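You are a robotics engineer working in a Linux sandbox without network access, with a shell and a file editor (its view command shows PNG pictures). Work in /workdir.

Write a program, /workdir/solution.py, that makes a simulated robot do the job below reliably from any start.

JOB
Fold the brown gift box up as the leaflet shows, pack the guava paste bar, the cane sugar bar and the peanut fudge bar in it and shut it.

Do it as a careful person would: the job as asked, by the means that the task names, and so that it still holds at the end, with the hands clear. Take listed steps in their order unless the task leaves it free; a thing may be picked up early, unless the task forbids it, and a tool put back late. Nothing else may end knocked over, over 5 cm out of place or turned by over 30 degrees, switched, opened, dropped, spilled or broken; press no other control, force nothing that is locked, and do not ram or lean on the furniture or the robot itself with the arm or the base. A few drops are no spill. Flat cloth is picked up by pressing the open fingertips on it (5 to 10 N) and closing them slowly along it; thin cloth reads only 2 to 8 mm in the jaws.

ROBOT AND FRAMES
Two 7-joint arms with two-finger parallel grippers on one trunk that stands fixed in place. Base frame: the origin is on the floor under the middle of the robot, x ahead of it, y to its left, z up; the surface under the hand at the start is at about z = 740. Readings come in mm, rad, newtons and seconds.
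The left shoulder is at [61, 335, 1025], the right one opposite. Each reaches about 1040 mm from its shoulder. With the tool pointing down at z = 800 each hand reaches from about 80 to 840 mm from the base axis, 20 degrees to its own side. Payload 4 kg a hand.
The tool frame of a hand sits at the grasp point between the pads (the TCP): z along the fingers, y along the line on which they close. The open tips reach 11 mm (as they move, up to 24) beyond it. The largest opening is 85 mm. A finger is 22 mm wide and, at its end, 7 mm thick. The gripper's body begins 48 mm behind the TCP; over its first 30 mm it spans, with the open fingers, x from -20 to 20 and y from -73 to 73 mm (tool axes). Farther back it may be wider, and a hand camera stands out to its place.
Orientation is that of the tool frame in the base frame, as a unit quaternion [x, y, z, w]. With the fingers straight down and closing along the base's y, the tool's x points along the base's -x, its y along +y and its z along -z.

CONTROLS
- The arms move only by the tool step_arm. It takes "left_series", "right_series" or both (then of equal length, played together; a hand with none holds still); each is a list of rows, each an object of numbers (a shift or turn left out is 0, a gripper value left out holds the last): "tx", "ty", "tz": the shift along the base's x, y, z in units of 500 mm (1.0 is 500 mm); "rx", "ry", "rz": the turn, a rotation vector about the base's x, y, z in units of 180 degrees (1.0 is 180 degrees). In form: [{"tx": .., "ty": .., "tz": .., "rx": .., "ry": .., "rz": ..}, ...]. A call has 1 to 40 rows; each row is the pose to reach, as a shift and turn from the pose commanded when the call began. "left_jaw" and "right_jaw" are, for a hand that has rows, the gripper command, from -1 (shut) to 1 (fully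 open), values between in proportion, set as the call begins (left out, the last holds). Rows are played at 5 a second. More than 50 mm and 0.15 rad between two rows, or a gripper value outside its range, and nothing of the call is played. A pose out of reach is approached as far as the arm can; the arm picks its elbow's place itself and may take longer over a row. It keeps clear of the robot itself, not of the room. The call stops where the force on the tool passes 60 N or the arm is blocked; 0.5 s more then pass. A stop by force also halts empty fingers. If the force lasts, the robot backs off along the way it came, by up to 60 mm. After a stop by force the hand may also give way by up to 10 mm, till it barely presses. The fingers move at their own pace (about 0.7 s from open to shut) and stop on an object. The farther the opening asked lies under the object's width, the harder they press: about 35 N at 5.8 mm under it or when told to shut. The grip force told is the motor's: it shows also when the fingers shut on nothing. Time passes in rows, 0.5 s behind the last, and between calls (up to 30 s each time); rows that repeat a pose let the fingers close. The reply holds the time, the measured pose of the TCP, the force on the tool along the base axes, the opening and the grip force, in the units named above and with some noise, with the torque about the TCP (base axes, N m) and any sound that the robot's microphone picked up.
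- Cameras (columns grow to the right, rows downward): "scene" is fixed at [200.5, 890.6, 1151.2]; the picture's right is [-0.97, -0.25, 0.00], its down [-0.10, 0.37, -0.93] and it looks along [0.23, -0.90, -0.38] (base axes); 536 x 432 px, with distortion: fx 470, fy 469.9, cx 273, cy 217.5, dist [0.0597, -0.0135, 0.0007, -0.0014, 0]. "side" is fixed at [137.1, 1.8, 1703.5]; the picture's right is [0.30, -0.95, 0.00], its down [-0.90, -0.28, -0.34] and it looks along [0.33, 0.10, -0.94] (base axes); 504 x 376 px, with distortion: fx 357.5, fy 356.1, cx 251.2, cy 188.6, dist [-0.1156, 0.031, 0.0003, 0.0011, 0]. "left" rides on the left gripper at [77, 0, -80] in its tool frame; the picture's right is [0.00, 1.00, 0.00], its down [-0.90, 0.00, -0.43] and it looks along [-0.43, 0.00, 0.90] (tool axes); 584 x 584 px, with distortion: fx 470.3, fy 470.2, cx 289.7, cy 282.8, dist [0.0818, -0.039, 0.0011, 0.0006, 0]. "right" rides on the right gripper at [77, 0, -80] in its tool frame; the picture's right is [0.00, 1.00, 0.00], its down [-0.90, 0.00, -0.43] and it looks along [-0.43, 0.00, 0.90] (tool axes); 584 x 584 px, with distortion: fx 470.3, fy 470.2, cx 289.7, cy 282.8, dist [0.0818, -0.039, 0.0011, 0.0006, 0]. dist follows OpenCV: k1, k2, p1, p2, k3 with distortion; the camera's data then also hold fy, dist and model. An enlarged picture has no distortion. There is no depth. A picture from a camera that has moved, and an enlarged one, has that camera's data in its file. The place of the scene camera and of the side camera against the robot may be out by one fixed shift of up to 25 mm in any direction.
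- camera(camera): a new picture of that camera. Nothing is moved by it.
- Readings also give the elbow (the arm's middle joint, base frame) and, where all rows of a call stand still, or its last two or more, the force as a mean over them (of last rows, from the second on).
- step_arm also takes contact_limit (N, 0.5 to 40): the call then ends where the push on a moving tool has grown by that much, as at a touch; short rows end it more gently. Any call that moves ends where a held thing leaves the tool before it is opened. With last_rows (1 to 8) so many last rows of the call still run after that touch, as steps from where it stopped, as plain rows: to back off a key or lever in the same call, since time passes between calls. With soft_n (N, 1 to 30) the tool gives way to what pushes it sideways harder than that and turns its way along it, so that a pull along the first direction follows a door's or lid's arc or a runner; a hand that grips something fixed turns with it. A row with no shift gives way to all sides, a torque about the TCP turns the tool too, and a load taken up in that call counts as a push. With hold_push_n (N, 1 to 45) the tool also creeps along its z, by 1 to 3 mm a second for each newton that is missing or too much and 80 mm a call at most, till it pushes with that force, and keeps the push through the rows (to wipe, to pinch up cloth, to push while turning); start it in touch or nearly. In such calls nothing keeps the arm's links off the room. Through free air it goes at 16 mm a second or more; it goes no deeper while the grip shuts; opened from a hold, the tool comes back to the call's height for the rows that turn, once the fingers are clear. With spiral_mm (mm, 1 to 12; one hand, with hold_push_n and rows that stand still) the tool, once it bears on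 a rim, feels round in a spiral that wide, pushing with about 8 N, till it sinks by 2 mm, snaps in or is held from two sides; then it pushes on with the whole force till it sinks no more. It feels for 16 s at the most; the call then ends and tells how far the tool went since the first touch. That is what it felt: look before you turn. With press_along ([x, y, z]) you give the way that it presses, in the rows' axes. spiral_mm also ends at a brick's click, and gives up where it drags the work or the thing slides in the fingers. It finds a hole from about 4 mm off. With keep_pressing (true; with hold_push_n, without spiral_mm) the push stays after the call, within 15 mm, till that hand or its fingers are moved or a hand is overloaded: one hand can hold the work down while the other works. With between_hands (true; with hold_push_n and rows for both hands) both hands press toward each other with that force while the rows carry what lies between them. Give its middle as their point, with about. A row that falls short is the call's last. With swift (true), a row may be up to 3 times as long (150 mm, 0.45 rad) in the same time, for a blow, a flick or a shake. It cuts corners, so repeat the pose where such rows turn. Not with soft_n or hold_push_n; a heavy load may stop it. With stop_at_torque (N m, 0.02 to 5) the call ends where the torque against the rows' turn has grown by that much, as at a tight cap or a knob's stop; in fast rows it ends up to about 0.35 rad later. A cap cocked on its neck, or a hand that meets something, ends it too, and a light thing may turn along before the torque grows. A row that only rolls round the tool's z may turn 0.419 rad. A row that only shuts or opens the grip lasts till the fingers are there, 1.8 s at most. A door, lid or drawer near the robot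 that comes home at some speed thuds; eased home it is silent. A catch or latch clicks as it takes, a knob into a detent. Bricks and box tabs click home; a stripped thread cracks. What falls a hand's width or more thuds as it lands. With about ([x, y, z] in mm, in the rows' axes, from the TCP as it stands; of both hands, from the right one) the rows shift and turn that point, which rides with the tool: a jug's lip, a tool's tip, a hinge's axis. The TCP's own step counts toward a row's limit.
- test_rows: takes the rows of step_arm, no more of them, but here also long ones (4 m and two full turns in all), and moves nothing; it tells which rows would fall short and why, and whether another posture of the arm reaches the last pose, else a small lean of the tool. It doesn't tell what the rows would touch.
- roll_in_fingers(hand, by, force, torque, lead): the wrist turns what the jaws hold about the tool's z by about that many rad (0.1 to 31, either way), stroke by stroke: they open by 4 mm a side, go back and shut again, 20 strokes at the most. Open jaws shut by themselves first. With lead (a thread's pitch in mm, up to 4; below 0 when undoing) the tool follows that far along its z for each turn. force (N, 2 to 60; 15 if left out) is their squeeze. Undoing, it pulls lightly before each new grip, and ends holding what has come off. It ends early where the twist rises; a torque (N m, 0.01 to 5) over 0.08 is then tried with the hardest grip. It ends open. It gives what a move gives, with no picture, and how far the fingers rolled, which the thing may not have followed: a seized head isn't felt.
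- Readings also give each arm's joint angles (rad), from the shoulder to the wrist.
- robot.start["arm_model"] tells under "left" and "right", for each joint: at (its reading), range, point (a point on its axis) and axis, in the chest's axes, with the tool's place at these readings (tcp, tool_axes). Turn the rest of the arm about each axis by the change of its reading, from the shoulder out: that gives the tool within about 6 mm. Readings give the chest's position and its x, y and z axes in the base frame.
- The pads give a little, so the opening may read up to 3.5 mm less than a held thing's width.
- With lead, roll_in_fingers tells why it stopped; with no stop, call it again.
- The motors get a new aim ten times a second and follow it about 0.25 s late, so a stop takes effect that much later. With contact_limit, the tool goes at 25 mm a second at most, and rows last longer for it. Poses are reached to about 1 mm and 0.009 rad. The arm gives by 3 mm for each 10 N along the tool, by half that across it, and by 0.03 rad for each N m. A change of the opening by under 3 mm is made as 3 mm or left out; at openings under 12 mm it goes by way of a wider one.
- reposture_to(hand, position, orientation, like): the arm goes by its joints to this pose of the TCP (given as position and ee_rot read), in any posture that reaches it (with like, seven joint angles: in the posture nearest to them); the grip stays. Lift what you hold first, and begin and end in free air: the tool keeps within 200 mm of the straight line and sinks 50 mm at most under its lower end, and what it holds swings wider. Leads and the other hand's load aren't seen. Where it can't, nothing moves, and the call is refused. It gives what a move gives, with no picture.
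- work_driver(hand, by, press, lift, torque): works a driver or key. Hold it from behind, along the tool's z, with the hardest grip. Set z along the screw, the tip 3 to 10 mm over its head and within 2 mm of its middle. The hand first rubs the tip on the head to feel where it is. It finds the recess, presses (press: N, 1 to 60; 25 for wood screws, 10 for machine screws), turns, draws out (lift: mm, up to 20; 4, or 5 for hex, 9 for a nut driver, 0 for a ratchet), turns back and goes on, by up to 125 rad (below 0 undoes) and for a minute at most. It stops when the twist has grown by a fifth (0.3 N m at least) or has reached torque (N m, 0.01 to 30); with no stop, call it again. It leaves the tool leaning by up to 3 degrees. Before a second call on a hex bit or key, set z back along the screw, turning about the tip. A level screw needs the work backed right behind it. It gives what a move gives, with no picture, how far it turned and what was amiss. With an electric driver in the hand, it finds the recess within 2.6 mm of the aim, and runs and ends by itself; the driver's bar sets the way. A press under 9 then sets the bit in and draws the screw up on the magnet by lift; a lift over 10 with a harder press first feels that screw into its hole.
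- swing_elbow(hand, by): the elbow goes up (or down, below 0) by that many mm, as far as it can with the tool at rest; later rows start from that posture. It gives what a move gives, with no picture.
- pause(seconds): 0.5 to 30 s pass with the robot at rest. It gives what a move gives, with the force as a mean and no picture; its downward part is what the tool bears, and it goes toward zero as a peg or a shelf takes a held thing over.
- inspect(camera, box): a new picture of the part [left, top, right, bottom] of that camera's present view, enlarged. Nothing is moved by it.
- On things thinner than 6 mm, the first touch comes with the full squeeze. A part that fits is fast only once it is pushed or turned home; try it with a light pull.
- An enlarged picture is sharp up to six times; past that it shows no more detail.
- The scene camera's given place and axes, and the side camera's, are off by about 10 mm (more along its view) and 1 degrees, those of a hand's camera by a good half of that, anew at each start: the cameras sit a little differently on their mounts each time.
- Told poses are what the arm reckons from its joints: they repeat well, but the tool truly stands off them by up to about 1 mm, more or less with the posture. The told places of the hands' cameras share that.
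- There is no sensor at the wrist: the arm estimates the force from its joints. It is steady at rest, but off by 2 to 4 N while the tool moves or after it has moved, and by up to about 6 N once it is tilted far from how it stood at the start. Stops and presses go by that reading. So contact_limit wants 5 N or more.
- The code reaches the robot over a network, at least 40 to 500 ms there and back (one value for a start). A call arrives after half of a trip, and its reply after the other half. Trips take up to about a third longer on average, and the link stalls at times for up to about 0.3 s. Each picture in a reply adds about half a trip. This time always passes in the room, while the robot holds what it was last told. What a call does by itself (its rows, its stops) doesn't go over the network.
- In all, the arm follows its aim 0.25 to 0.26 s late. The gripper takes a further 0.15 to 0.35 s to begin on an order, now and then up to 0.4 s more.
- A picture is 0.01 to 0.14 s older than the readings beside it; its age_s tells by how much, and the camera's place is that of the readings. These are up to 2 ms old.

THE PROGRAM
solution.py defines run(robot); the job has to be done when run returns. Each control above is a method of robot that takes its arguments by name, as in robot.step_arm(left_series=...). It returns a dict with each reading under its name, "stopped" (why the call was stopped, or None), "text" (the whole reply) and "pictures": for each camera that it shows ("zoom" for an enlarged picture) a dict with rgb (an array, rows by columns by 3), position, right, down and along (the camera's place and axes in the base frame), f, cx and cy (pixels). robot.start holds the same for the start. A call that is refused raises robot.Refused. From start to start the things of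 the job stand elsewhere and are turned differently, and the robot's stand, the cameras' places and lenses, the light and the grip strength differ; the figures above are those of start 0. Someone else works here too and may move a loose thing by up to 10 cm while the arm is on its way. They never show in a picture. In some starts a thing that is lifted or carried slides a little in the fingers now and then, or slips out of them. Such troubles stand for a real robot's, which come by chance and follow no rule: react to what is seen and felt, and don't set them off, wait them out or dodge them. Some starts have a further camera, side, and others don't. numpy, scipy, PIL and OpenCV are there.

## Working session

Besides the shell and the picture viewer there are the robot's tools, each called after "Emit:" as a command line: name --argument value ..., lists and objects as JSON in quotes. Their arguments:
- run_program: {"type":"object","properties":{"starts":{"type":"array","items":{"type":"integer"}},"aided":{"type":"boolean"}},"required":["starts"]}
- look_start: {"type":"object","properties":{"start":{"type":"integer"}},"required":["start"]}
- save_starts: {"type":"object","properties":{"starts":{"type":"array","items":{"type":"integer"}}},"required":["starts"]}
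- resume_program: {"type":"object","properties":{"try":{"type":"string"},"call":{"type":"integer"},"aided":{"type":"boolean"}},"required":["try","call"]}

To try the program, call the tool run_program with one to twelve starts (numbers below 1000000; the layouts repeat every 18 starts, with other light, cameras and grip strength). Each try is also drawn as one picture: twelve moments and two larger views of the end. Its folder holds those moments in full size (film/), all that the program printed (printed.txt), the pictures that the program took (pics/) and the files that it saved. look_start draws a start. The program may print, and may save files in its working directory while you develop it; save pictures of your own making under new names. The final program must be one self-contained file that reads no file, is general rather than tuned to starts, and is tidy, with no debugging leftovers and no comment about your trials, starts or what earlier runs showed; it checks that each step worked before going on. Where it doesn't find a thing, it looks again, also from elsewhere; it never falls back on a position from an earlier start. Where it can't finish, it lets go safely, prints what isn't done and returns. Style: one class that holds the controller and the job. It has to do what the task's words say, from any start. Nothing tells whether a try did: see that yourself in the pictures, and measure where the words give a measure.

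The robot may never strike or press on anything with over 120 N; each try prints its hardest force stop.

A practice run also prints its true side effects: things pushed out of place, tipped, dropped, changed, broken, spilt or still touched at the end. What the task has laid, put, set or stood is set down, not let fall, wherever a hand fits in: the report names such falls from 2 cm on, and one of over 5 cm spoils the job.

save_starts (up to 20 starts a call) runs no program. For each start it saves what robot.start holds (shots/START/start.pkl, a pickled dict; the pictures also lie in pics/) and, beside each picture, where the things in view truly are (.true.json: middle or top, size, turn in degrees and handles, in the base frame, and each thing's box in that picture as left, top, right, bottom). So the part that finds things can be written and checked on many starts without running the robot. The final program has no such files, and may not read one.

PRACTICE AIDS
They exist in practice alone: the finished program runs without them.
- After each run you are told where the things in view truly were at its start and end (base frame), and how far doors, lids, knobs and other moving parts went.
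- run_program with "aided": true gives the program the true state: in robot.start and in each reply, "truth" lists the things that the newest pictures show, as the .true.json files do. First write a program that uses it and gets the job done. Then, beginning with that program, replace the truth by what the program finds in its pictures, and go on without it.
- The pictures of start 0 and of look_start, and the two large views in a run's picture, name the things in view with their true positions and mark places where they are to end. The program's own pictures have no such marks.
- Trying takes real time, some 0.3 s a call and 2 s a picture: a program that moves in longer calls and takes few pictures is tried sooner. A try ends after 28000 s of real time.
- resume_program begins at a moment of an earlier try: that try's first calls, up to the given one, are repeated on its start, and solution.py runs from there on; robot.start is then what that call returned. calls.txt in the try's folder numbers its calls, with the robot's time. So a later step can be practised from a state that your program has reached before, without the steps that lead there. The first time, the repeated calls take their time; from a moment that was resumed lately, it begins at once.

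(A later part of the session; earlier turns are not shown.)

View /tmp/m.png

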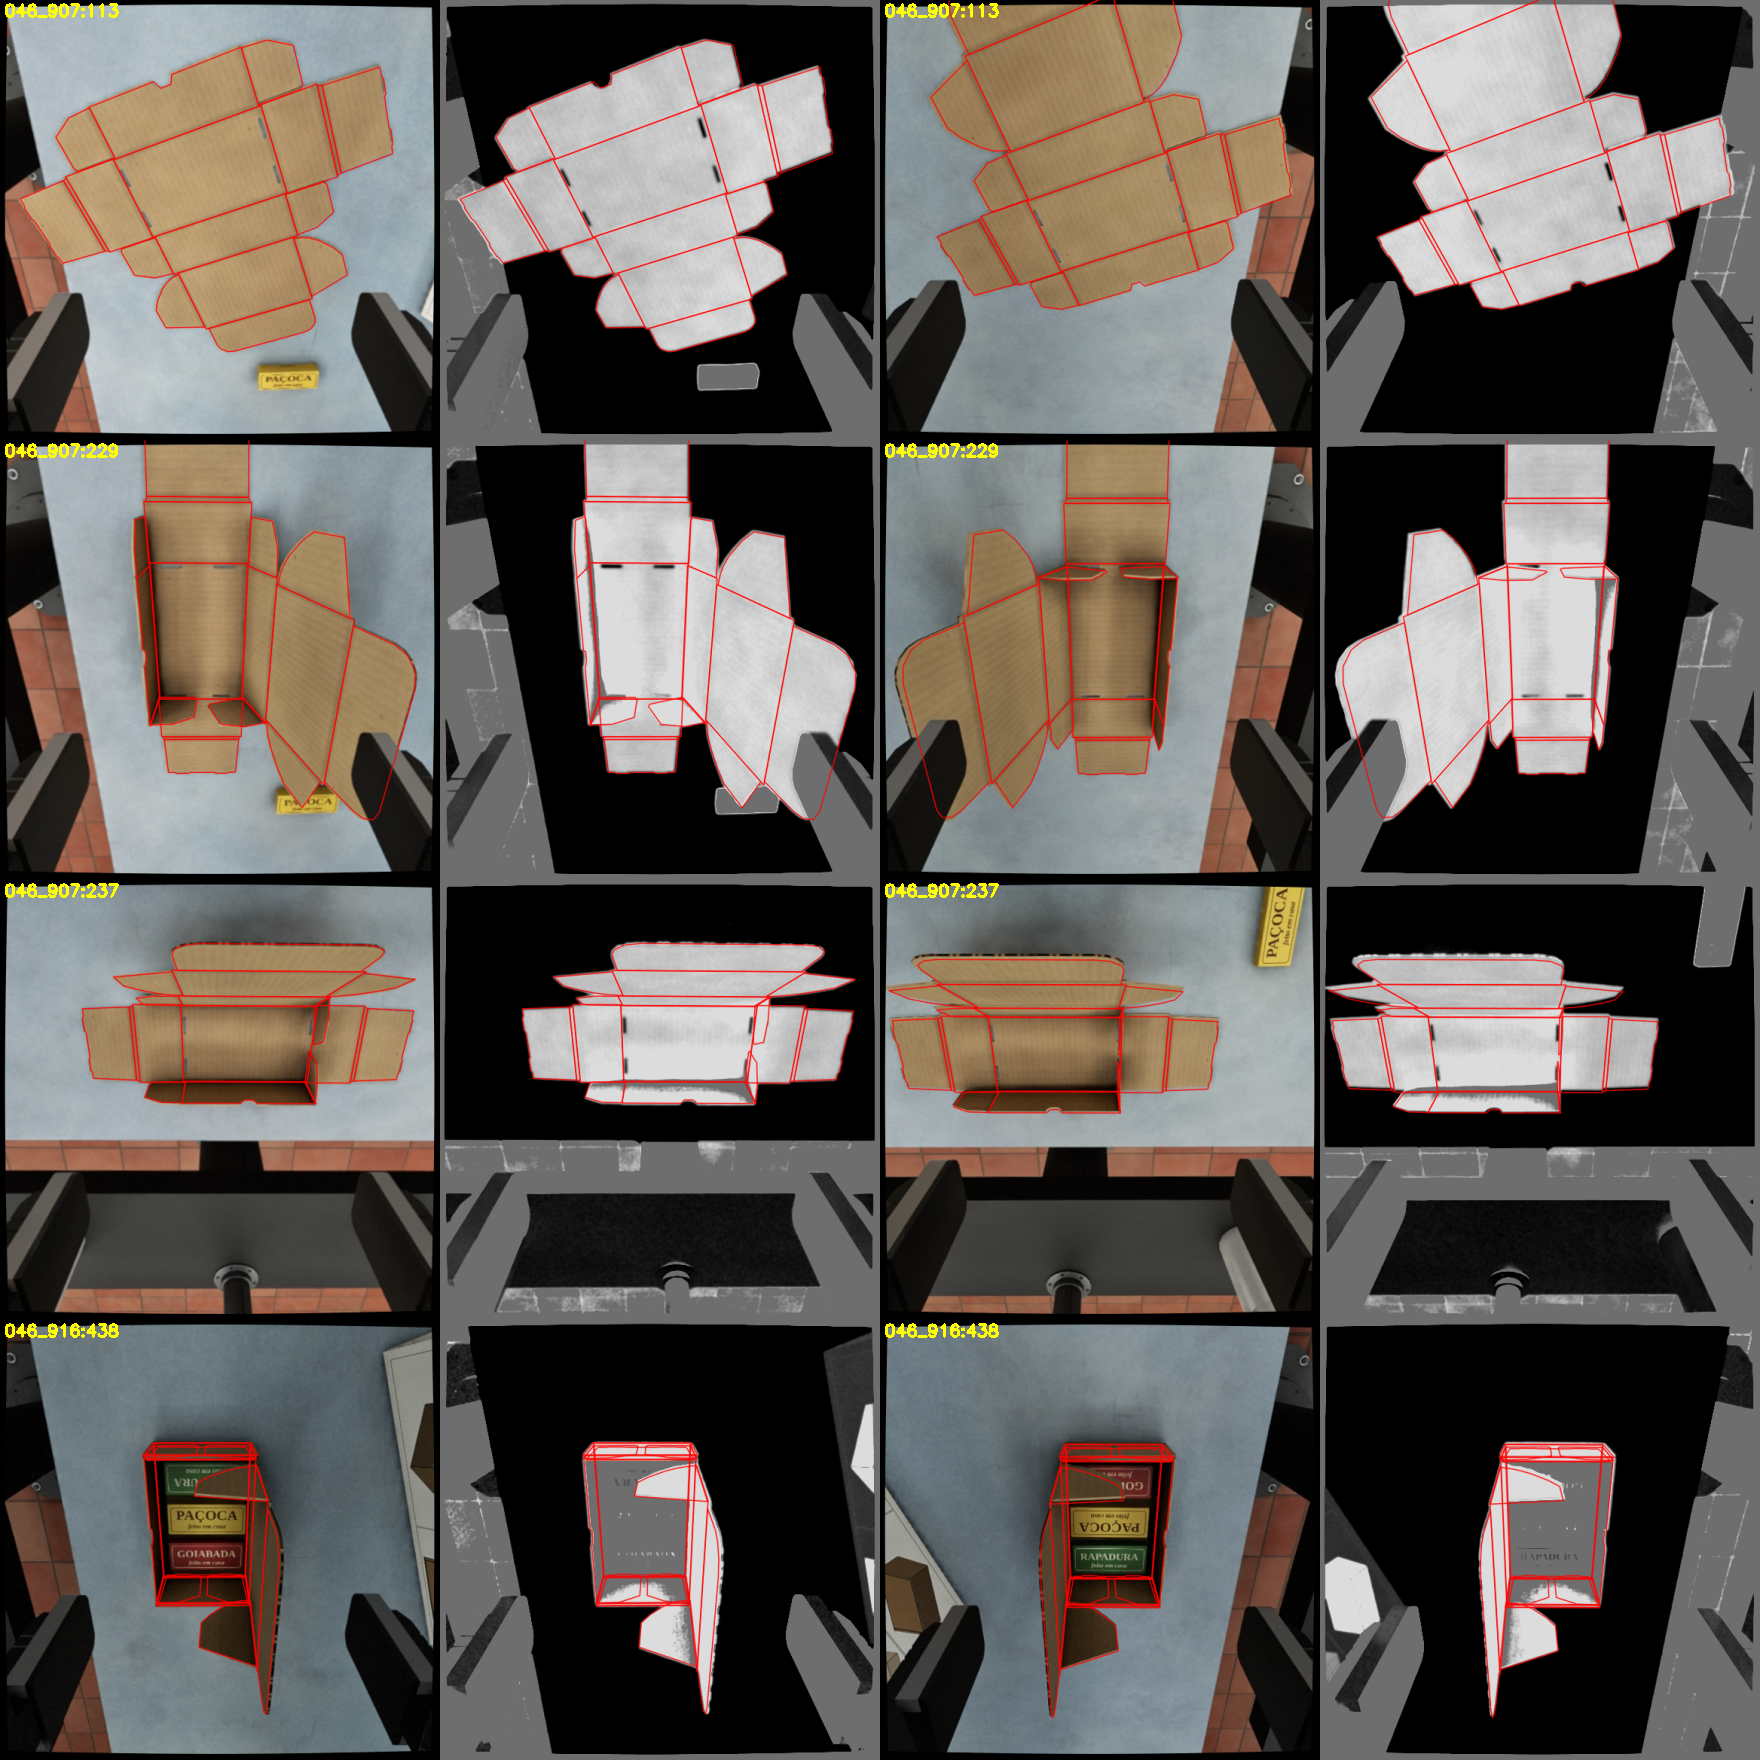

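```bash
cd /workdir && wc -l w/core.py && sed -n 1,420p w/core.py
```

```text
1016 w/core.py
import re
from contextlib import suppress

import cv2
import numpy as np
from numpy.lib.stride_tricks import sliding_window_view
from scipy.ndimage import map_coordinates
from scipy.spatial.transform import Rotation

HANDS = ("left", "right")
SIDE = {"left": 1, "right": -1}
OTHER = {"left": "right", "right": "left"}
ELBOW_UP = [0.0, 0.3, -0.2, 1.6, 0.0, 1.3, -1.4]
UP = np.array([0.0, 0.0, 1.0])
TABLE_Z = 740.0
CORNER = (-11.0, 0.0, 24.0)     # edge of the shut fingertips on the side away from the camera
BAR_GRIP = (-6.0, 0.0, 22.3)    # where the middle of a held bar lies, level with the fingertips
BAR_SIZE = np.array([95.0, 40.0, 17.0])
FRONT, BACK = (0, -1), (0, 1)
BLANK_MIDDLE, BLANK_RADIUS = np.array([0.0, 50.0, 0.0]), 245
# name: (how warm and how green its wrapper is, its place along the box)
BARS = {"guava paste bar": (1.17, -0.4, 47), "cane sugar bar": (0.32, 0.41, -47), "peanut fudge bar": (1.19, 0.36, 0)}
TWIST_SLIP = 0.13               # the fingers turn by this share more than the card they press on
TRIES = 2
CELL = 5
CHART = np.stack(np.meshgrid(np.arange(0, 1100, CELL), np.arange(-800, 800, CELL), [TABLE_Z]), axis=-1)[:, :, 0]


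class Trouble(Exception):
    """A step did not work."""


def require(condition, otherwise):
    if not condition:
        raise Trouble(otherwise)


def vec(*values):
    return np.array(values, float)


def unit(v):
    v = np.asarray(v, float)
    return v / np.linalg.norm(v)


def flat(v):
    return vec(v[0], v[1], 0.0)


def sin(degrees):
    return np.sin(np.radians(degrees))


def cos(degrees):
    return np.cos(np.radians(degrees))


def turn(axis, degrees):
    return Rotation.from_rotvec(unit(axis) * np.radians(degrees)).as_matrix()


def shoulder(hand):
    return vec(61, 335 * SIDE[hand], 0)


def apart(a, b):
    return np.linalg.norm(np.asarray(a)[..., :2] - np.asarray(b)[..., :2], axis=-1)


def pointing_down(yaw):
    return turn(UP, yaw) @ np.diag([-1.0, 1.0, -1.0])


def split(rot, hand):
    """An orientation as lean (a rotation vector) and yaw, the yaw within the range of that hand's wrist."""
    axis = np.cross(-UP, rot[:, 2])
    size = np.linalg.norm(axis)
    lean = axis / size * np.arctan2(size, -rot[2, 2]) if size > 1e-9 else np.zeros(3)
    upright = Rotation.from_rotvec(-lean).as_matrix() @ rot
    yaw = np.degrees(np.arctan2(upright[1, 0], upright[0, 0])) + 180
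    return np.r_[lean, np.radians(SIDE[hand] * ((SIDE[hand] * yaw + 45) % 360 - 45))]


def join(parts):
    return Rotation.from_rotvec(parts[:3]).as_matrix() @ pointing_down(np.degrees(parts[3]))


def fingertips(opening):
    """The point midway between the fingertips, in the tool frame."""
    return vec(0, 0, np.sqrt(57.15 ** 2 - (opening / 2 - 6) ** 2) - 33)


# -------------------------------------------------------------------- shapes


def mirrored(half):
    return [*half, *[(-x, y) for x, y in half[::-1]]]


def blank_panels():
    """name: (the panel it hangs on, a point of its crease, the way it sticks out, its outline), on the flat blank."""
    ear = [(88.5, 57.6), (137, 57.6), (140.1, 62), (140.1, 102.5), (115.5, 116.6), (88.5, 118.5)]
    wing = [(82.3, 122.5), (93.5, 125), (102, 128.8), (113, 137), (129, 155), (138, 170), (138, 206), (82.3, 225.5)]
    tuck = [(77.8, 230), (77.8, 267), (75, 277.5), (66.7, 285.8), (55.5, 288.7)]
    inner = [(159.7, 53.4), (222, 50.6), (222.2, 41), (224, 38), (224, 21), (222.2, 18)]
    panels = {
        "base": (None, (0, 0), BACK, mirrored([(91, -56), (91, 56)])),
        "front wall": ("base", (0, -56), FRONT, mirrored([(88.5, -56), (88.5, -119.3), (10.5, -119.3), (6, -110.5)])),
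        "back wall": ("base", (0, 56), BACK, mirrored([(88.5, 56), (88.5, 120)])),
        "lid": ("back wall", (0, 120), BACK, mirrored([(82.3, 120), (82.3, 230)])),
        "tuck": ("lid", (0, 230), BACK, mirrored(tuck)),
    }
    for hand in HANDS:
        for name, parent, outline in (
                ("outer wall", "base", [(91, -56.8), (154.7, -56.8), (154.7, 56.8), (91, 56.8)]),
                ("wall top", hand + " outer wall", [(154.7, -55), (159.7, -53.4), (159.7, 53.4), (154.7, 55)]),
                ("inner wall", hand + " wall top", inner + [(x, -y) for x, y in inner[::-1]]),
                ("front ear", "front wall", [(x, -y) for x, y in ear]),
                ("back ear", "back wall", ear),
                ("wing", "lid", wing)):
            outline = [(-SIDE[hand] * x, y) for x, y in outline]
            panels[hand + " " + name] = (parent, outline[0], (-SIDE[hand], 0), outline)
    return panels


PANELS = blank_panels()


def card_faces(bends):
    """Both faces of every panel, in the box's frame, for the given bends of the creases."""
    frames, faces = {None: (np.eye(3), UP)}, []
    for name, (parent, crease, out, outline) in PANELS.items():
        rot, origin = frames[parent]
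        bend = turn(np.cross(flat(out), UP), bends.get(name, 0))
        frames[name] = rot, origin = rot @ bend, origin + rot @ (flat(crease) - bend @ flat(crease))
        faces += [np.c_[outline, np.full(len(outline), z)] @ rot.T + origin for z in (-0.8, 0.8)]
    return faces


def bar_faces():
    ring = vec((-1, -1), (1, -1), (1, 1), (-1, 1)) * BAR_SIZE[:2] / 2
    low, high = np.c_[ring, np.zeros(4)], np.c_[ring, np.full(4, BAR_SIZE[2])]
    return [high] + [vec(low[i - 1], low[i], high[i], high[i - 1]) for i in range(4)]


def placed(points, place):
    """Points of a thing's own frame when it stands on the table at (x, y, heading)."""
    return points @ turn(UP, place[2]).T + (place[0], place[1], TABLE_Z)


# -------------------------------------------------------------------- pictures


def ramp(values, low, high):
    return np.clip((values - low) / (high - low), 0, 1)


def read_picture(picture):
    """A picture without distortion, its colours told relative to the table's, which is the coolest thing in sight."""
    lens = vec((picture["f"], 0, picture["cx"]), (0, picture.get("fy", picture["f"]), picture["cy"]), (0, 0, 1))
    rgb = cv2.undistort(np.asarray(picture["rgb"], np.float32), lens, vec(*picture.get("dist", np.zeros(5))))
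    red, green, blue = np.log(cv2.GaussianBlur(rgb, (0, 0), 0.7) + 4).transpose(2, 0, 1)
    tints = np.stack([red - blue, green - (red + blue) / 2, (red + green + blue) / 3])
    bright = tints[:, tints[2] > np.percentile(tints[2], 70) - 0.7]
    table = np.median(bright[:, bright[0] < np.percentile(bright[0], 8) + 0.15], axis=1)
    warm, green, light = tints - table[:, None, None]
    lit = ramp(light, -1.6, -1.3)
    return {"lens": lens, "eye": vec(*picture["position"]),
            "axes": np.column_stack([picture["right"], picture["down"], picture["along"]]),
            "warm": warm, "green": green, "lit": lit,
            "table": ramp(light, -1.0, -0.7) * (1 - 2 * ramp(warm, 0.08, 0.16)),
            "card": lit * (2 * ramp(warm, 0.1, 0.65) - 1) * ramp(abs(green - 0.05), 0.15, 0.1)}


def wrapper(view, name):
    """1 on that bar's wrapper, -1 beside it and 0 where it is too dark to tell."""
    warm, green, _ = BARS[name]
    likeness = ramp(view["green"] / green, 0.2, 0.8) * ramp(abs(view["warm"] - warm), 0.7, 0.5)
    return cv2.morphologyEx(2 * likeness - 1, cv2.MORPH_CLOSE, np.ones((9, 9))) * view["lit"]


def on_chart(points):
    return (points - CHART[0, 0])[..., :2] / CELL


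def project(view, points, mount):
    """Pixels of points; `mount` is the camera's shift (mm) and turn (degrees) from its told place."""
    seen = ((points - view["eye"]) @ view["axes"] - mount[:3]) @ Rotation.from_rotvec(mount[3:], degrees=True).as_matrix()
    seen[..., 2] = np.maximum(seen[..., 2], 10)
    return (seen @ view["lens"].T)[..., :2] / seen[..., 2:]


def sample(image, pixels):
    return map_coordinates(image, [pixels[..., 1], pixels[..., 0]], order=1)


def silhouette(shape, faces):
    mask = np.zeros(shape, np.float32)
    for face in faces:
        cv2.fillPoly(mask, [np.round(face * 16).astype(np.int32)], 1, shift=4)
    return mask


def match_outline(evidence, faces, reach):
    """Follow the rim of the faces' silhouette and look across it for the rim in the picture.
    `evidence` is 1 on the thing, -1 beside it and 0 where that is not known. Gives for each match the two corners
    it lies between, its share of the way, the rim's normal and the offset, and the number of places looked at."""
    corners = np.vstack(faces)
    ends = np.cumsum([len(face) for face in faces])
    following = np.arange(1, ends[-1] + 1)
    following[ends - 1] = np.r_[0, ends[:-1]]
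    sides = corners[following] - corners
    lengths = np.linalg.norm(sides, axis=1) + 1e-6
    counts = np.minimum(lengths / 4, 200).astype(int)
    first = np.repeat(np.arange(len(corners)), counts)
    share = np.concatenate([(np.arange(count) + 0.5) / count for count in counts])
    spots = corners[first] + sides[first] * share[:, None]
    normals = sides[first, ::-1] * (1, -1) / lengths[first, None]
    mask = silhouette(evidence.shape, faces)
    inward = sample(mask, spots - 2 * normals) - sample(mask, spots + 2 * normals)
    rim = (abs(inward) > 0.95) & (abs(sample(evidence, spots - 4 * normals) * sample(evidence, spots + 4 * normals)) > 0.1)
    first, share, spots, normals = first[rim], share[rim], spots[rim], normals[rim] * np.sign(inward[rim, None])
    steps = np.arange(-reach - 4, reach + 5)
    across = sliding_window_view(sample(evidence, spots[:, None] + normals[:, None] * steps[:, None]), 9, axis=1)
    clarity = np.minimum(across[..., :4].mean(axis=2), -across[..., 5:].mean(axis=2))
    best = np.argmax(clarity - abs(steps[4:-4]) * 0.2 / reach, axis=1)
    each = np.arange(len(best))
    offsets = best - reach + across[each, best, 2:7].sum(axis=1) / 2
    clear = clarity[each, best] > 0.4
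    return first[clear], following[first[clear]], share[clear, None], normals[clear], offsets[clear], len(clear)


def fit_outline(evidences, draw, start, spread, reaches=(24, 24, 12, 12, 6, 6, 3, 3)):
    """Adjust values till the faces that `draw` gives for each picture lie on the outlines seen.
    Gives the values, their uncertainties and the share of the outline that fits."""
    values, spread = vec(*start), vec(*spread)
    for reach in reaches:
        drawn = draw(values)
        nudged = [draw(values + step) for step in np.eye(len(values)) * 0.05]
        slopes, offsets, tried = [], [], 0
        for i, evidence in enumerate(evidences):
            first, second, share, normals, found, count = match_outline(evidence, drawn[i], reach)
            motion = np.stack([np.vstack(other[i]) - np.vstack(drawn[i]) for other in nudged]) / 0.05
            slopes.append(((motion[:, first] * (1 - share) + motion[:, second] * share) * normals).sum(axis=2).T)
            offsets.append(found)
            tried += count
        slopes, offsets, change = np.vstack(slopes), np.concatenate(offsets), np.zeros(len(values))
        for _ in range(4):
            weights = 0.25 / (1 + ((offsets - slopes @ change) / (reach / 3)) ** 2) ** 2
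            certainty = slopes.T * weights @ slopes + np.diag(spread ** -2)
            change = np.linalg.solve(certainty, slopes.T * weights @ offsets + (start - values) / spread ** 2)
        values = values + change
    return values, np.sqrt(np.diag(np.linalg.inv(certainty))), np.sum(abs(offsets) < 2) / max(tried, 40)


class GiftBoxPacker:
    def __init__(self, robot):
        self.robot = robot
        self.state = robot.start
        self.aim = {hand: self.pose(hand) for hand in HANDS}
        self.mount = {hand: np.zeros(6) for hand in HANDS}
        self.box = vec(0, 0, 0)
        self.bends = dict.fromkeys(list(PANELS)[1:], 0.0)
        self.bars = {}
        self.laden = None
        self.clicked = False
        self.rim = self.room = None
        self.turning_spot = self.flat_place = self.folding_place = self.shutting_place = None

    # ---------------------------------------------------------------- moving

    def call(self, control, **arguments):
        reply = getattr(self.robot, control)(**arguments)
        if "left_position" in reply:
            self.state = reply
        self.clicked |= "click" in reply["text"]
        return reply

    def pose(self, hand):
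        return vec(*self.state[hand + "_position"]), Rotation.from_quat(self.state[hand + "_ee_rot"]).as_matrix()

    def force(self, hand):
        return vec(*self.state[hand + "_wrist_force"])

    def opening(self, hand):
        return self.state[hand + "_opening"]

    def settle(self, *hands):
        """Take the measured pose as the commanded one, which holds while the hand bears no load."""
        for hand in hands:
            self.aim[hand] = self.pose(hand)

    def wait(self, seconds):
        self.call("pause", seconds=seconds)

    def move_both(self, ways, jaws=None, step=45, swing=0.14, rest=0, **options):
        """Lead each hand through its list of poses, the hands keeping pace with each other."""
        last = dict(self.aim)
        rows = {hand: [] for hand in ways}
        for i in range(max(map(len, ways.values()))):
            goal = {hand: way[min(i, len(way) - 1)] for hand, way in ways.items()}
            shift = {hand: goal[hand][0] - last[hand][0] for hand in ways}
            change = {hand: split(goal[hand][1], hand) - split(last[hand][1], hand) for hand in ways}
            count = int(max(max(np.linalg.norm(shift[h]) / step, (np.linalg.norm(change[h][:3]) + abs(change[h][3])) / swing)
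                            for h in ways)) + 1
            for hand in ways:
                place, rot = last[hand]
                rows[hand] += [(place + shift[hand] * k / count, join(split(rot, hand) + change[hand] * k / count))
                               for k in range(1, count + 1)]
            last = goal
        for hand in ways:
            rows[hand] += [last[hand]] * rest
        for first in range(0, max(map(len, rows.values())), 40):
            arguments = dict(options)
            for hand in ways:
                chunk = rows[hand][first:first + 40]
                arguments[hand + "_series"] = [self.row(self.aim[hand], pose) for pose in chunk]
                self.aim[hand] = chunk[-1]
                if jaws and jaws.get(hand) is not None:
                    arguments[hand + "_jaw"] = float(np.clip(jaws[hand] / 42.5 - 1, -1, 1))
            reply = self.call("step_arm", **arguments)
            short, stopped = "out of reach" in reply["text"], reply["stopped"]
            if short or stopped:
                self.settle(*ways)
            if short:
                raise Trouble("a pose is out of reach")
            if stopped and "left the tool" in stopped:
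                require(not self.laden, "the bar slipped out of the fingers")
                done = first + int(re.search(r"row (\d+)", reply["text"]).group(1)) - 1
                return self.move_both({hand: rows[hand][done:] or rows[hand][-1:] for hand in ways}, jaws, step, swing, **options)
            if stopped and "contact_limit" not in options:
                raise Trouble("the arm was stopped: " + stopped)
            if stopped:
                return True
        return False

    @staticmethod
    def row(base, pose):
        values = np.r_[(pose[0] - base[0]) / 500, Rotation.from_matrix(pose[1] @ base[1].T).as_rotvec() / np.pi]
        return dict(zip(("tx", "ty", "tz", "rx", "ry", "rz"), map(float, values)))

    def move(self, hand, *poses, jaw=None, **options):
        return self.move_both({hand: poses}, {hand: jaw}, **options)

    def shift(self, hand, offset, **options):
        place, rot = self.aim[hand]
        return self.move(hand, (place + offset, rot), **options)

    def grip(self, hand, opening):
        self.shift(hand, 0, jaw=opening)

    def travel(self, hand, pose, over, jaw=None):
        """Up to the height `over` above the table, across, and down to the pose."""
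        place, rot = self.aim[hand]
        level = TABLE_Z + over
        if place[2] < level - 5:
            self.move(hand, (vec(*place[:2], level), rot))
        self.move(hand, (vec(*pose[0][:2], max(level, pose[0][2])), pose[1]), pose, jaw=jaw, rest=1)

    def stand_by(self, hand):
        """Out of the way, with the elbow up."""
        place, rot = self.aim[hand]
        if place[2] < TABLE_Z + 280:
            self.move(hand, (vec(*place[:2], TABLE_Z + 300), rot))
        self.call("reposture_to", hand=hand, position=[430, 420 * SIDE[hand], TABLE_Z + 320], like=ELBOW_UP,
                  orientation=Rotation.from_matrix(pointing_down(270 * SIDE[hand])).as_quat().tolist())
        self.settle(hand)

    def touch_down(self, hand, depth):
        return self.shift(hand, -UP * depth, contact_limit=5, step=2)

    # ---------------------------------------------------------------- looking

    def snap(self, hand):
        return dict(read_picture(self.call("camera", camera=hand)["pictures"][hand]), hand=hand)

    def look_at(self, hand, spot, yaw, height):
        """A picture with a spot of the table as near its middle as the arm's reach allows."""
        rot = pointing_down(yaw * SIDE[hand])
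        out = flat(spot) + rot[:, 0] * (0.42 * (height + 80) - 77) - shoulder(hand)
        out *= min(1, np.sqrt(685 ** 2 - (height + 25) ** 2) / np.linalg.norm(out))
        self.move(hand, (shoulder(hand) + out + UP * (TABLE_Z + height), rot), jaw=85, rest=2)
        return self.snap(hand)

    def look_around(self, hand):
        """Pictures of this hand's half of the table."""
        self.stand_by(hand)
        views = [self.look_at(hand, (x, y * SIDE[hand]), yaw, height) for x, y, yaw, height in
                 ((400, 270, 270, 400), (620, 270, 270, 340), (430, 540, 90, 400), (720, 420, 35, 340))]
        self.stand_by(hand)
        return views

    def pixels(self, view, points):
        return project(view, points, self.mount[view["hand"]])

    def drawn(self, view, faces, place):
        return [self.pixels(view, placed(face, place)) for face in faces]

    def cover(self, views, faces, place):
        """Card pixels less table pixels under the faces."""
        return sum(np.vdot(view["card"], silhouette(view["card"].shape, self.drawn(view, faces, place))) for view in views)

    def search(self, views, around, reach, sweep):
        """The place of the box, within `reach` mm and `sweep` degrees, at which it covers most card."""
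        faces = card_faces(self.bends)[::2]
        points = np.vstack([0.75 * face + 0.25 * face.mean(axis=0) for face in faces])

        def best_shift(start, reach, step):
            line = np.arange(-reach, reach + 1, step)
            shifts = np.stack(np.meshgrid(line, line, [0]), axis=-1).reshape(-1, 1, 3)
            scores = sum(sample(view["card"], self.pixels(view, placed(points, start) + shifts)).sum(axis=1) for view in views)
            return start + shifts[scores.argmax(), 0]

        rough = [best_shift(around + (0, 0, swing), reach, 20) for swing in range(-sweep, sweep + 1, 10)]
        finer = [best_shift(start + (0, 0, swing), 20, 5) for start in rough for swing in (-3, 0, 3)]
        return max(finer, key=lambda place: self.cover(views, faces, place))

    def calibrate(self, views):
        """Find how each camera sits on its hand, together with the flat blank's place."""
```

```bash
cd /workdir && sed -n 420,740p w/core.py
```

```text
        """Find how each camera sits on its hand, together with the flat blank's place."""
        faces = card_faces({})

        def draw(values):
            mounts = dict(zip(HANDS, values[3:].reshape(2, 6)))
            return [[project(view, placed(face, values), mounts[view["hand"]]) for face in faces] for view in views]

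        values, doubt, share = fit_outline([view["card"] for view in views], draw, np.r_[self.box, np.zeros(12)],
                                           [30, 30, 5] + [8, 8, 10, 1, 1, 1] * 2, (30, 30, 24, 24, 12, 12, 6, 6, 3, 3))
        self.mark("calib %s %.2f" % (values.round(1).tolist(), share))
        require(share > 0.75, "the flat box was not found")
        self.box, self.mount = values[:3], dict(zip(HANDS, values[3:].reshape(2, 6)))

    def chart(self, views):
        """For each spot of the table, how far it is from the rim and from anything that stands in the way."""
        votes = sum(sample(view["table"], self.pixels(view, CHART)) for view in views)
        bare = cv2.morphologyEx(np.uint8(votes > 0.5), cv2.MORPH_OPEN, np.ones((7, 7)))
        top = silhouette(bare.shape, [cv2.convexHull(cv2.findNonZero(bare))[:, 0]])
        blank = cv2.dilate(silhouette(bare.shape, [on_chart(placed(face, self.box)) for face in card_faces({})]), np.ones((5, 5)))
        standing = cv2.morphologyEx(np.uint8(top * (votes < 0.5) * (1 - blank)), cv2.MORPH_OPEN, np.ones((15, 15)))
        self.rim, self.room = (CELL * cv2.distanceTransform(np.uint8(free), cv2.DIST_L2, 5).clip(0, 100) for free in (top, 1 - standing))

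    def find_bar(self, name, views):
        """Note the bar's place (x, y, heading), and tell whether it was seen."""
        evidences, faces = [wrapper(view, name) for view in views], bar_faces()
        votes = sum(sample(np.maximum(evidence, 0), self.pixels(view, CHART + 14 * UP)) for view, evidence in zip(views, evidences))
        spot = CHART.reshape(-1, 3)[np.argmax(cv2.GaussianBlur(votes * (self.rim > 10), (0, 0), 5))]
        inside = np.vstack([faces[0] * share for share in (0.4, 0.6, 0.8, 1.0)])
        start = max((vec(*spot[:2], heading) for heading in range(0, 180, 10)),
                    key=lambda place: sample(votes, on_chart(placed(inside, place))).sum())
        place, doubt, share = fit_outline(evidences, lambda place: [self.drawn(view, faces, place) for view in views], start, (15, 15, 15))
        self.mark("bar %s %s %.2f" % (name, place.round(1).tolist(), share))
        if share > 0.4 and doubt.max() < 2:
            self.bars[name] = place
            return True
        return False

    def seek_bar(self, name):
        for hand in sorted(HANDS, key=lambda hand: -SIDE[hand] * self.bars[name][1]):
            if self.find_bar(name, self.look_around(hand)):
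                return
        raise Trouble("the %s is not to be seen" % name)

    def measure(self, views, changed):
        """Find where the box stands and how its creases are bent; those named may be far from what is expected."""
        names, bends = list(self.bends), dict(self.bends)

        def draw(values):
            faces = card_faces(dict(zip(names, values[3:])))
            return [self.drawn(view, faces, values) for view in views]

        for name in changed:
            bends[name] = max(range(0, 121, 6), key=lambda angle: self.cover(views, card_faces({**bends, name: angle})[::2], self.box)
                              - 5 * abs(angle - self.bends[name]))
        values, doubt, share = fit_outline([view["card"] for view in views], draw, np.r_[self.box, list(bends.values())],
                                           [10, 10, 4] + [8 if name in changed else 2 for name in names])
        self.mark("fit %.2f" % share)
        if share > 0.65:
            self.box, self.bends = values[:3], dict(zip(names, values[3:]))
        return share > 0.65

    def observe(self, expected=()):
        """Look at the box from both sides, and from elsewhere if that isn't enough."""
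        self.bends.update(expected)
        for yaw, height in ((270, 330), (180, 400)):
            for hand in HANDS:
                self.stand_by(hand)
            views = []
            for hand in HANDS:
                views.append(self.look_at(hand, self.point((0, 20, 0)), yaw, height))
                self.stand_by(hand)
            if self.measure(views, expected):
                return views
            self.box = self.search(views, self.box, 140, 50)
            if self.measure(views, self.bends):
                return views
        raise Trouble("the box is not to be made out")

    def survey(self):
        self.stand_by("right")
        views = self.look_around("left") + self.look_around("right")
        self.box = self.search(views, vec(520, 0, -180), 320, 180)
        for hand in HANDS:
            views += [self.look_at(hand, self.point(BLANK_MIDDLE), yaw, height) for yaw, height in ((270, 220), (160, 300), (45, 260))]
            self.stand_by(hand)
        self.calibrate(views)
        self.chart(views)
        for name in BARS:
            require(self.find_bar(name, views), "the %s is not to be seen" % name)
        self.plan()

    def plan(self):
        """Choose where the box is to stand for each part of the work."""
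        edge = CHART[0, np.argmax(self.rim[len(CHART) // 2] > 0), 0]
        outline = np.vstack(card_faces({}))
        self.flat_place = max((vec(edge + 203, y, -180) for y in range(-140, 141, 10)),
                              key=lambda place: 10 * min(sample(self.room, on_chart(placed(outline, place))).min(), 30) - abs(place[1] - 60))
        cost = apart(CHART, placed(BLANK_MIDDLE, self.flat_place)) + 10 * np.maximum(BLANK_RADIUS + 25 - self.room, 0)
        self.turning_spot = CHART.reshape(-1, 3)[np.argmin(cost + 1e4 * (self.rim < 150))]
        self.folding_place = vec(max(430, edge + 130), 0, -90)
        self.shutting_place = vec(max(430, edge + 140), -150, 0)

    # ---------------------------------------------------------------- the box's frame

    def axes(self):
        return turn(UP, self.box[2])

    def point(self, local):
        return vec(*self.box[:2], TABLE_Z) + self.axes() @ np.asarray(local, float)

    def local(self, hand, tip):
        place, rot = self.pose(hand)
        return self.axes().T @ (place + rot @ tip - self.point((0, 0, 0)))

    def tool(self, local, tip, camera, lean=0, toward=None):
        """The pose with `tip` at a point of the box's frame, the camera on the side `camera`,
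        leaning by `lean` degrees toward a direction (the camera's, unless given)."""
        camera = unit(flat(camera))
        toward = camera if toward is None else unit(flat(toward))
        upright = np.column_stack([camera, np.cross(-UP, camera), -UP])
        rot = self.axes() @ turn(np.cross(UP, toward), lean) @ upright
        return self.point(local) - rot @ tip, rot

    # ---------------------------------------------------------------- holding and dragging

    def hold(self, hand, spot, camera, over, force=20, lean=0, height=0):
        """Press the open fingertips on the card and keep them there."""
        self.travel(hand, self.tool((*spot, height + 12 + 11 * sin(lean)), fingertips(85), camera, lean), over, jaw=85)
        if not self.touch_down(hand, 22):
            raise Trouble("the card was not felt under the fingers")
        self.shift(hand, 0, rest=4, hold_push_n=force, keep_pressing=True, press_along=[0, 0, -1])

    def let_go(self, hand):
        self.shift(hand, UP * 30)
        self.settle(hand)

    def drag(self, stations):
        """Slide the box through the given places (x, y, heading), pressing across a short crease."""
        def stretch(choice):
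            spots = [placed(vec(*choice[1], 0), place) for place in (self.box, *stations)]
            return max(apart(spots, shoulder(choice[0]))) + 1e4 * (sample(self.rim, on_chart(vec(*spots))).min() < 45)

        crease = 88 if self.bends["front wall"] < 20 else 157
        hand, spot = min(((hand, (x, 0)) for hand in HANDS for x in (-crease, crease)), key=stretch)
        first = self.box[2]
        camera = (-1, 0) if 50 <= SIDE[hand] * (first + stations[-1][2]) / 2 % 360 < 230 else (1, 0)
        self.hold(hand, spot, camera, 130, force=10)
        height = self.pose(hand)[0][2] - TABLE_Z
        way = []
        for self.box in stations:
            place, rot = self.tool((*spot, height), vec(0, 0, 0), camera)
            way.append((place, turn(UP, TWIST_SLIP * (self.box[2] - first)) @ rot))
        self.move(hand, *way, step=16, swing=0.09, rest=1, hold_push_n=10, press_along=[0, 0, -1])
        self.let_go(hand)

    def lay_out(self):
        """Bring the blank to where its front wall faces the left hand and its lid the right one."""
        for _ in range(7):
            swing = self.flat_place[2] - self.box[2]
            if apart(self.box, self.flat_place) < 9 and abs(swing) < 4:
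                return
            self.clear_table()
            headings = self.box[2] + np.linspace(0, np.clip(swing, -95, 95), 11) if abs(swing) > 15 else []
            stations = [vec(*(self.turning_spot - turn(UP, heading) @ BLANK_MIDDLE)[:2], heading) for heading in headings]
            self.drag(stations + [self.flat_place] * (abs(swing) <= 95).item())
            self.observe()
        raise Trouble("the box does not follow the fingers")

    def at_front_wall(self, hand, height=32):
        return self.tool((-50 * SIDE[hand], -56, height), fingertips(0), (-SIDE[hand], 0))

    def carry(self, hand, *goals):
        """Slide the box through the given places (x, y, heading) by its pinched front wall."""
        way = []
        for goal in goals:
            for self.box in np.linspace(self.box, goal, int(abs(goal[2] - self.box[2]) / 9) + 2)[1:]:
                way.append(self.at_front_wall(hand))
        self.move(hand, *way, step=20, rest=2)

    def take_box(self, hand, goal):
        """Pinch the front wall and bring the box to a place, turning it where it is well away from the back of the table."""
        self.travel(hand, self.at_front_wall(hand, 90), 300, jaw=36)
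        self.move(hand, self.at_front_wall(hand), step=20)
        self.grip(hand, 0)
        self.mark("pinched", hand)
        self.carry(hand, vec(goal[0], *self.box[1:]), goal)

    def release_box(self, hand):
        self.grip(hand, 36)
        self.move(hand, self.at_front_wall(hand, 100))

    # ---------------------------------------------------------------- raising flaps

    def behind(self, hinge, out, angle, radius, lean):
        """The pose whose fingertip edge lies on an arc round a crease."""
        spot = flat(hinge) + radius * (flat(out) * cos(angle) + UP * sin(angle))
        return self.tool(spot, CORNER, out, lean)

    def scoop(self, hand, hinge, out, length, top, over):
        """Push on the edge of a flat flap and lead it up till its crease keeps it off the table."""
        place, rot = self.behind(hinge, out, 0, length + 10, -3)
        self.travel(hand, (place + UP * 8, rot), over, jaw=0)
        if not self.touch_down(hand, 16):
            raise Trouble("the table was not felt")
        level = UP * (self.local(hand, CORNER)[2] - 0.4)

        def arc(angle, radius):
            place, rot = self.behind(hinge, out, angle, radius, min(40, 2.8 * angle - 3, 110 - angle))
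            return place + level, rot

        rise = [arc(a, length - 4 - 9 * cos(a) ** 2) for a in (0, 0, 2, 4, 6, 9, 12, 16, *range(20, top + 1, 5))]
        self.move(hand, arc(0, length + 6), *rise, step=6)
        self.mark("scooped", hand)
        self.wait(2)
        loaded = self.force(hand)
        self.move(hand, arc(top - 5, length + 12), arc(50, length + 20), arc(25, length + 24), step=25, rest=1)
        self.mark("backed %.1f" % np.linalg.norm(loaded - self.force(hand)), hand)
        self.settle(hand)

    def swing_up(self, hand, pivot, out, reach, camera, top, last_lean, pull):
        """Pinch a scooped flap, whose crease lies `reach` from the pivot, and lead that crease round the pivot."""
        def arc(angle, lean, radius=reach, depth=32):
            crease = flat(pivot) + UP + radius * (flat(out) * cos(angle) + UP * sin(angle))
            return self.tool(crease, fingertips(0) + vec(0, 0, depth), camera, lean, out)

        self.move(hand, self.behind(pivot, out, 18, reach + 120, 10), arc(0, 20, reach + 110, 85), arc(0, 46, depth=80), jaw=34)
        self.move(hand, arc(0, 46), step=15)
        self.grip(hand, 0)
        self.mark("pinched", hand)
        way = [arc(top * part, 46 + (last_lean - 46) * part ** 2, reach + pull * min(1, 4 * part)) for part in np.linspace(0, 1, 13)[1:]]
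        self.move(hand, *way, step=14)
        self.wait(4)
        self.mark("swung", hand)
        self.move(hand, arc(0.8 * top, last_lean + 8), arc(0.58 * top, last_lean + 20), step=20)
        self.grip(hand, 34)
        self.move(hand, arc(0.58 * top, last_lean + 20, depth=85), step=25)
        self.settle(hand)
        self.mark("freed", hand)

    def overbend(self, hand, hinge, out, start):
        """Press a wall far past upright, so that it stands upright once it has sprung back."""
        way = [self.behind(hinge, out, a, 50, np.clip(115 - a, 0, 42)) for a in [*range(start, 145, 10), 149]]
        self.move(hand, *way, step=12)
        self.wait(20)
        self.mark("overbent", hand)
        self.move(hand, *way[-2:3:-2], self.behind(hinge, out, 40, 75, 40))
        self.mark("released", hand)

    def raise_front_wall(self):
        self.lay_out()
        self.hold("right", (0, 170), BACK, 80)
        if self.bends["front wall"] < 30:
            self.scoop("left", (25, -56), FRONT, 63.3, 75, 80)
        else:
            self.travel("left", self.behind((25, -56), FRONT, 14, 95, 40), 80, jaw=0)
        self.move("left", self.behind((25, -56), FRONT, 14, 75, 40))
        self.overbend("left", (25, -56), FRONT, 20)
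        self.let_go("right")
        self.observe({"front wall": 86})
        require(self.bends["front wall"] > 78, "the front wall does not stay up")

    def raise_back_wall(self):
        self.lay_out()
        if self.bends["back wall"] < 30:
            self.hold("left", (0, -8), FRONT, 130, force=25, lean=20)
            self.scoop("right", (0, 230), BACK, 58.5, 90, 80)
            self.swing_up("right", (0, 56), BACK, 174, (-1, 0), 108, 10, 4)
            self.let_go("left")
        self.hold("left", (180, 0), (1, 0), 130, lean=13)
        self.move("right", self.tool((-25, 290, 200), CORNER, BACK, 20), self.tool((-25, 230, 19), CORNER, BACK, 42), jaw=0)
        self.move("right", self.tool((-25, 115, 19), CORNER, BACK, 42), step=15)
        self.mark("behind", "right")
        self.overbend("right", (-25, 56), BACK, 25)
        self.let_go("left")
        self.observe({"back wall": 86, "lid": 0, "tuck": 0})
        require(self.bends["back wall"] > 76, "the back wall does not stay up")

    def fold_ears(self, hand):
        side, ears = -SIDE[hand], (hand + " back ear", hand + " front ear")

        def finger(x, y, z=22, lean=40, swing=0.0):
            toward = vec(side * sin(lean), -swing, 0)
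            return self.tool((x * side, y, z), fingertips(0), (side, 0), np.degrees(np.arcsin(np.linalg.norm(toward))), toward)

        def on_ear(wall, angle):
            x = 88.5 + 36 * cos(angle) + 11
            y = 56 - 36 * sin(angle) + 12 * np.clip(3 * cos(angle), -1, 1)
            late = np.clip((angle - 60) / 70, 0, 1)
            if wall > 0:
                return finger(x, y, 17, 40 - 12 * late, (y + 3) / 88 * min(1, 2 * late))
            return finger(x, -y, 17 + 15 * late, 40 - 30 * late)

        self.take_box(OTHER[hand], self.folding_place)
        self.travel(hand, finger(165, 92), 130, jaw=0)
        for wall, top in ((1, 175), (-1, 156)):
            self.move(hand, finger(165, 92 * wall), on_ear(wall, -22), step=25)
            self.move(hand, *[on_ear(wall, a) for a in np.linspace(-10, top, 18)], step=12)
            self.wait(14)
            self.mark("ear", hand)
            self.move(hand, *[on_ear(wall, a) for a in (140, 120, 100, 80)], finger(165, 20 * wall), step=20)
            self.mark("released", hand)
        self.release_box(OTHER[hand])
        self.observe(dict.fromkeys(ears, 90))
        require(min(self.bends[ear] for ear in ears) > 60, "an ear does not stay folded")

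    def crease_side(self, hand):
        """Roll the box over the edge of its base, so that the table bends the side flap up."""
        side = -SIDE[hand]
        self.take_box(hand, self.folding_place)
        place, rot = self.at_front_wall(hand)
        pivot = self.point((91 * side, 0, 0))
        way = [(pivot + UP * min(3, angle) + roll @ (place - pivot), roll @ rot)
               for angle in range(0, 61, 6) for roll in [turn(self.axes()[:, 1], angle * side)]]
        self.move(hand, *way, swing=0.11)
        self.wait(4)
        self.mark("rolled", hand)
        self.move(hand, *way[::-1], swing=0.11, rest=2)
        self.mark("level", hand)
        self.release_box(hand)
        self.observe({hand + " outer wall": 28})
        require(self.bends[hand + " outer wall"] > 15, "the side flap does not stay up")
```

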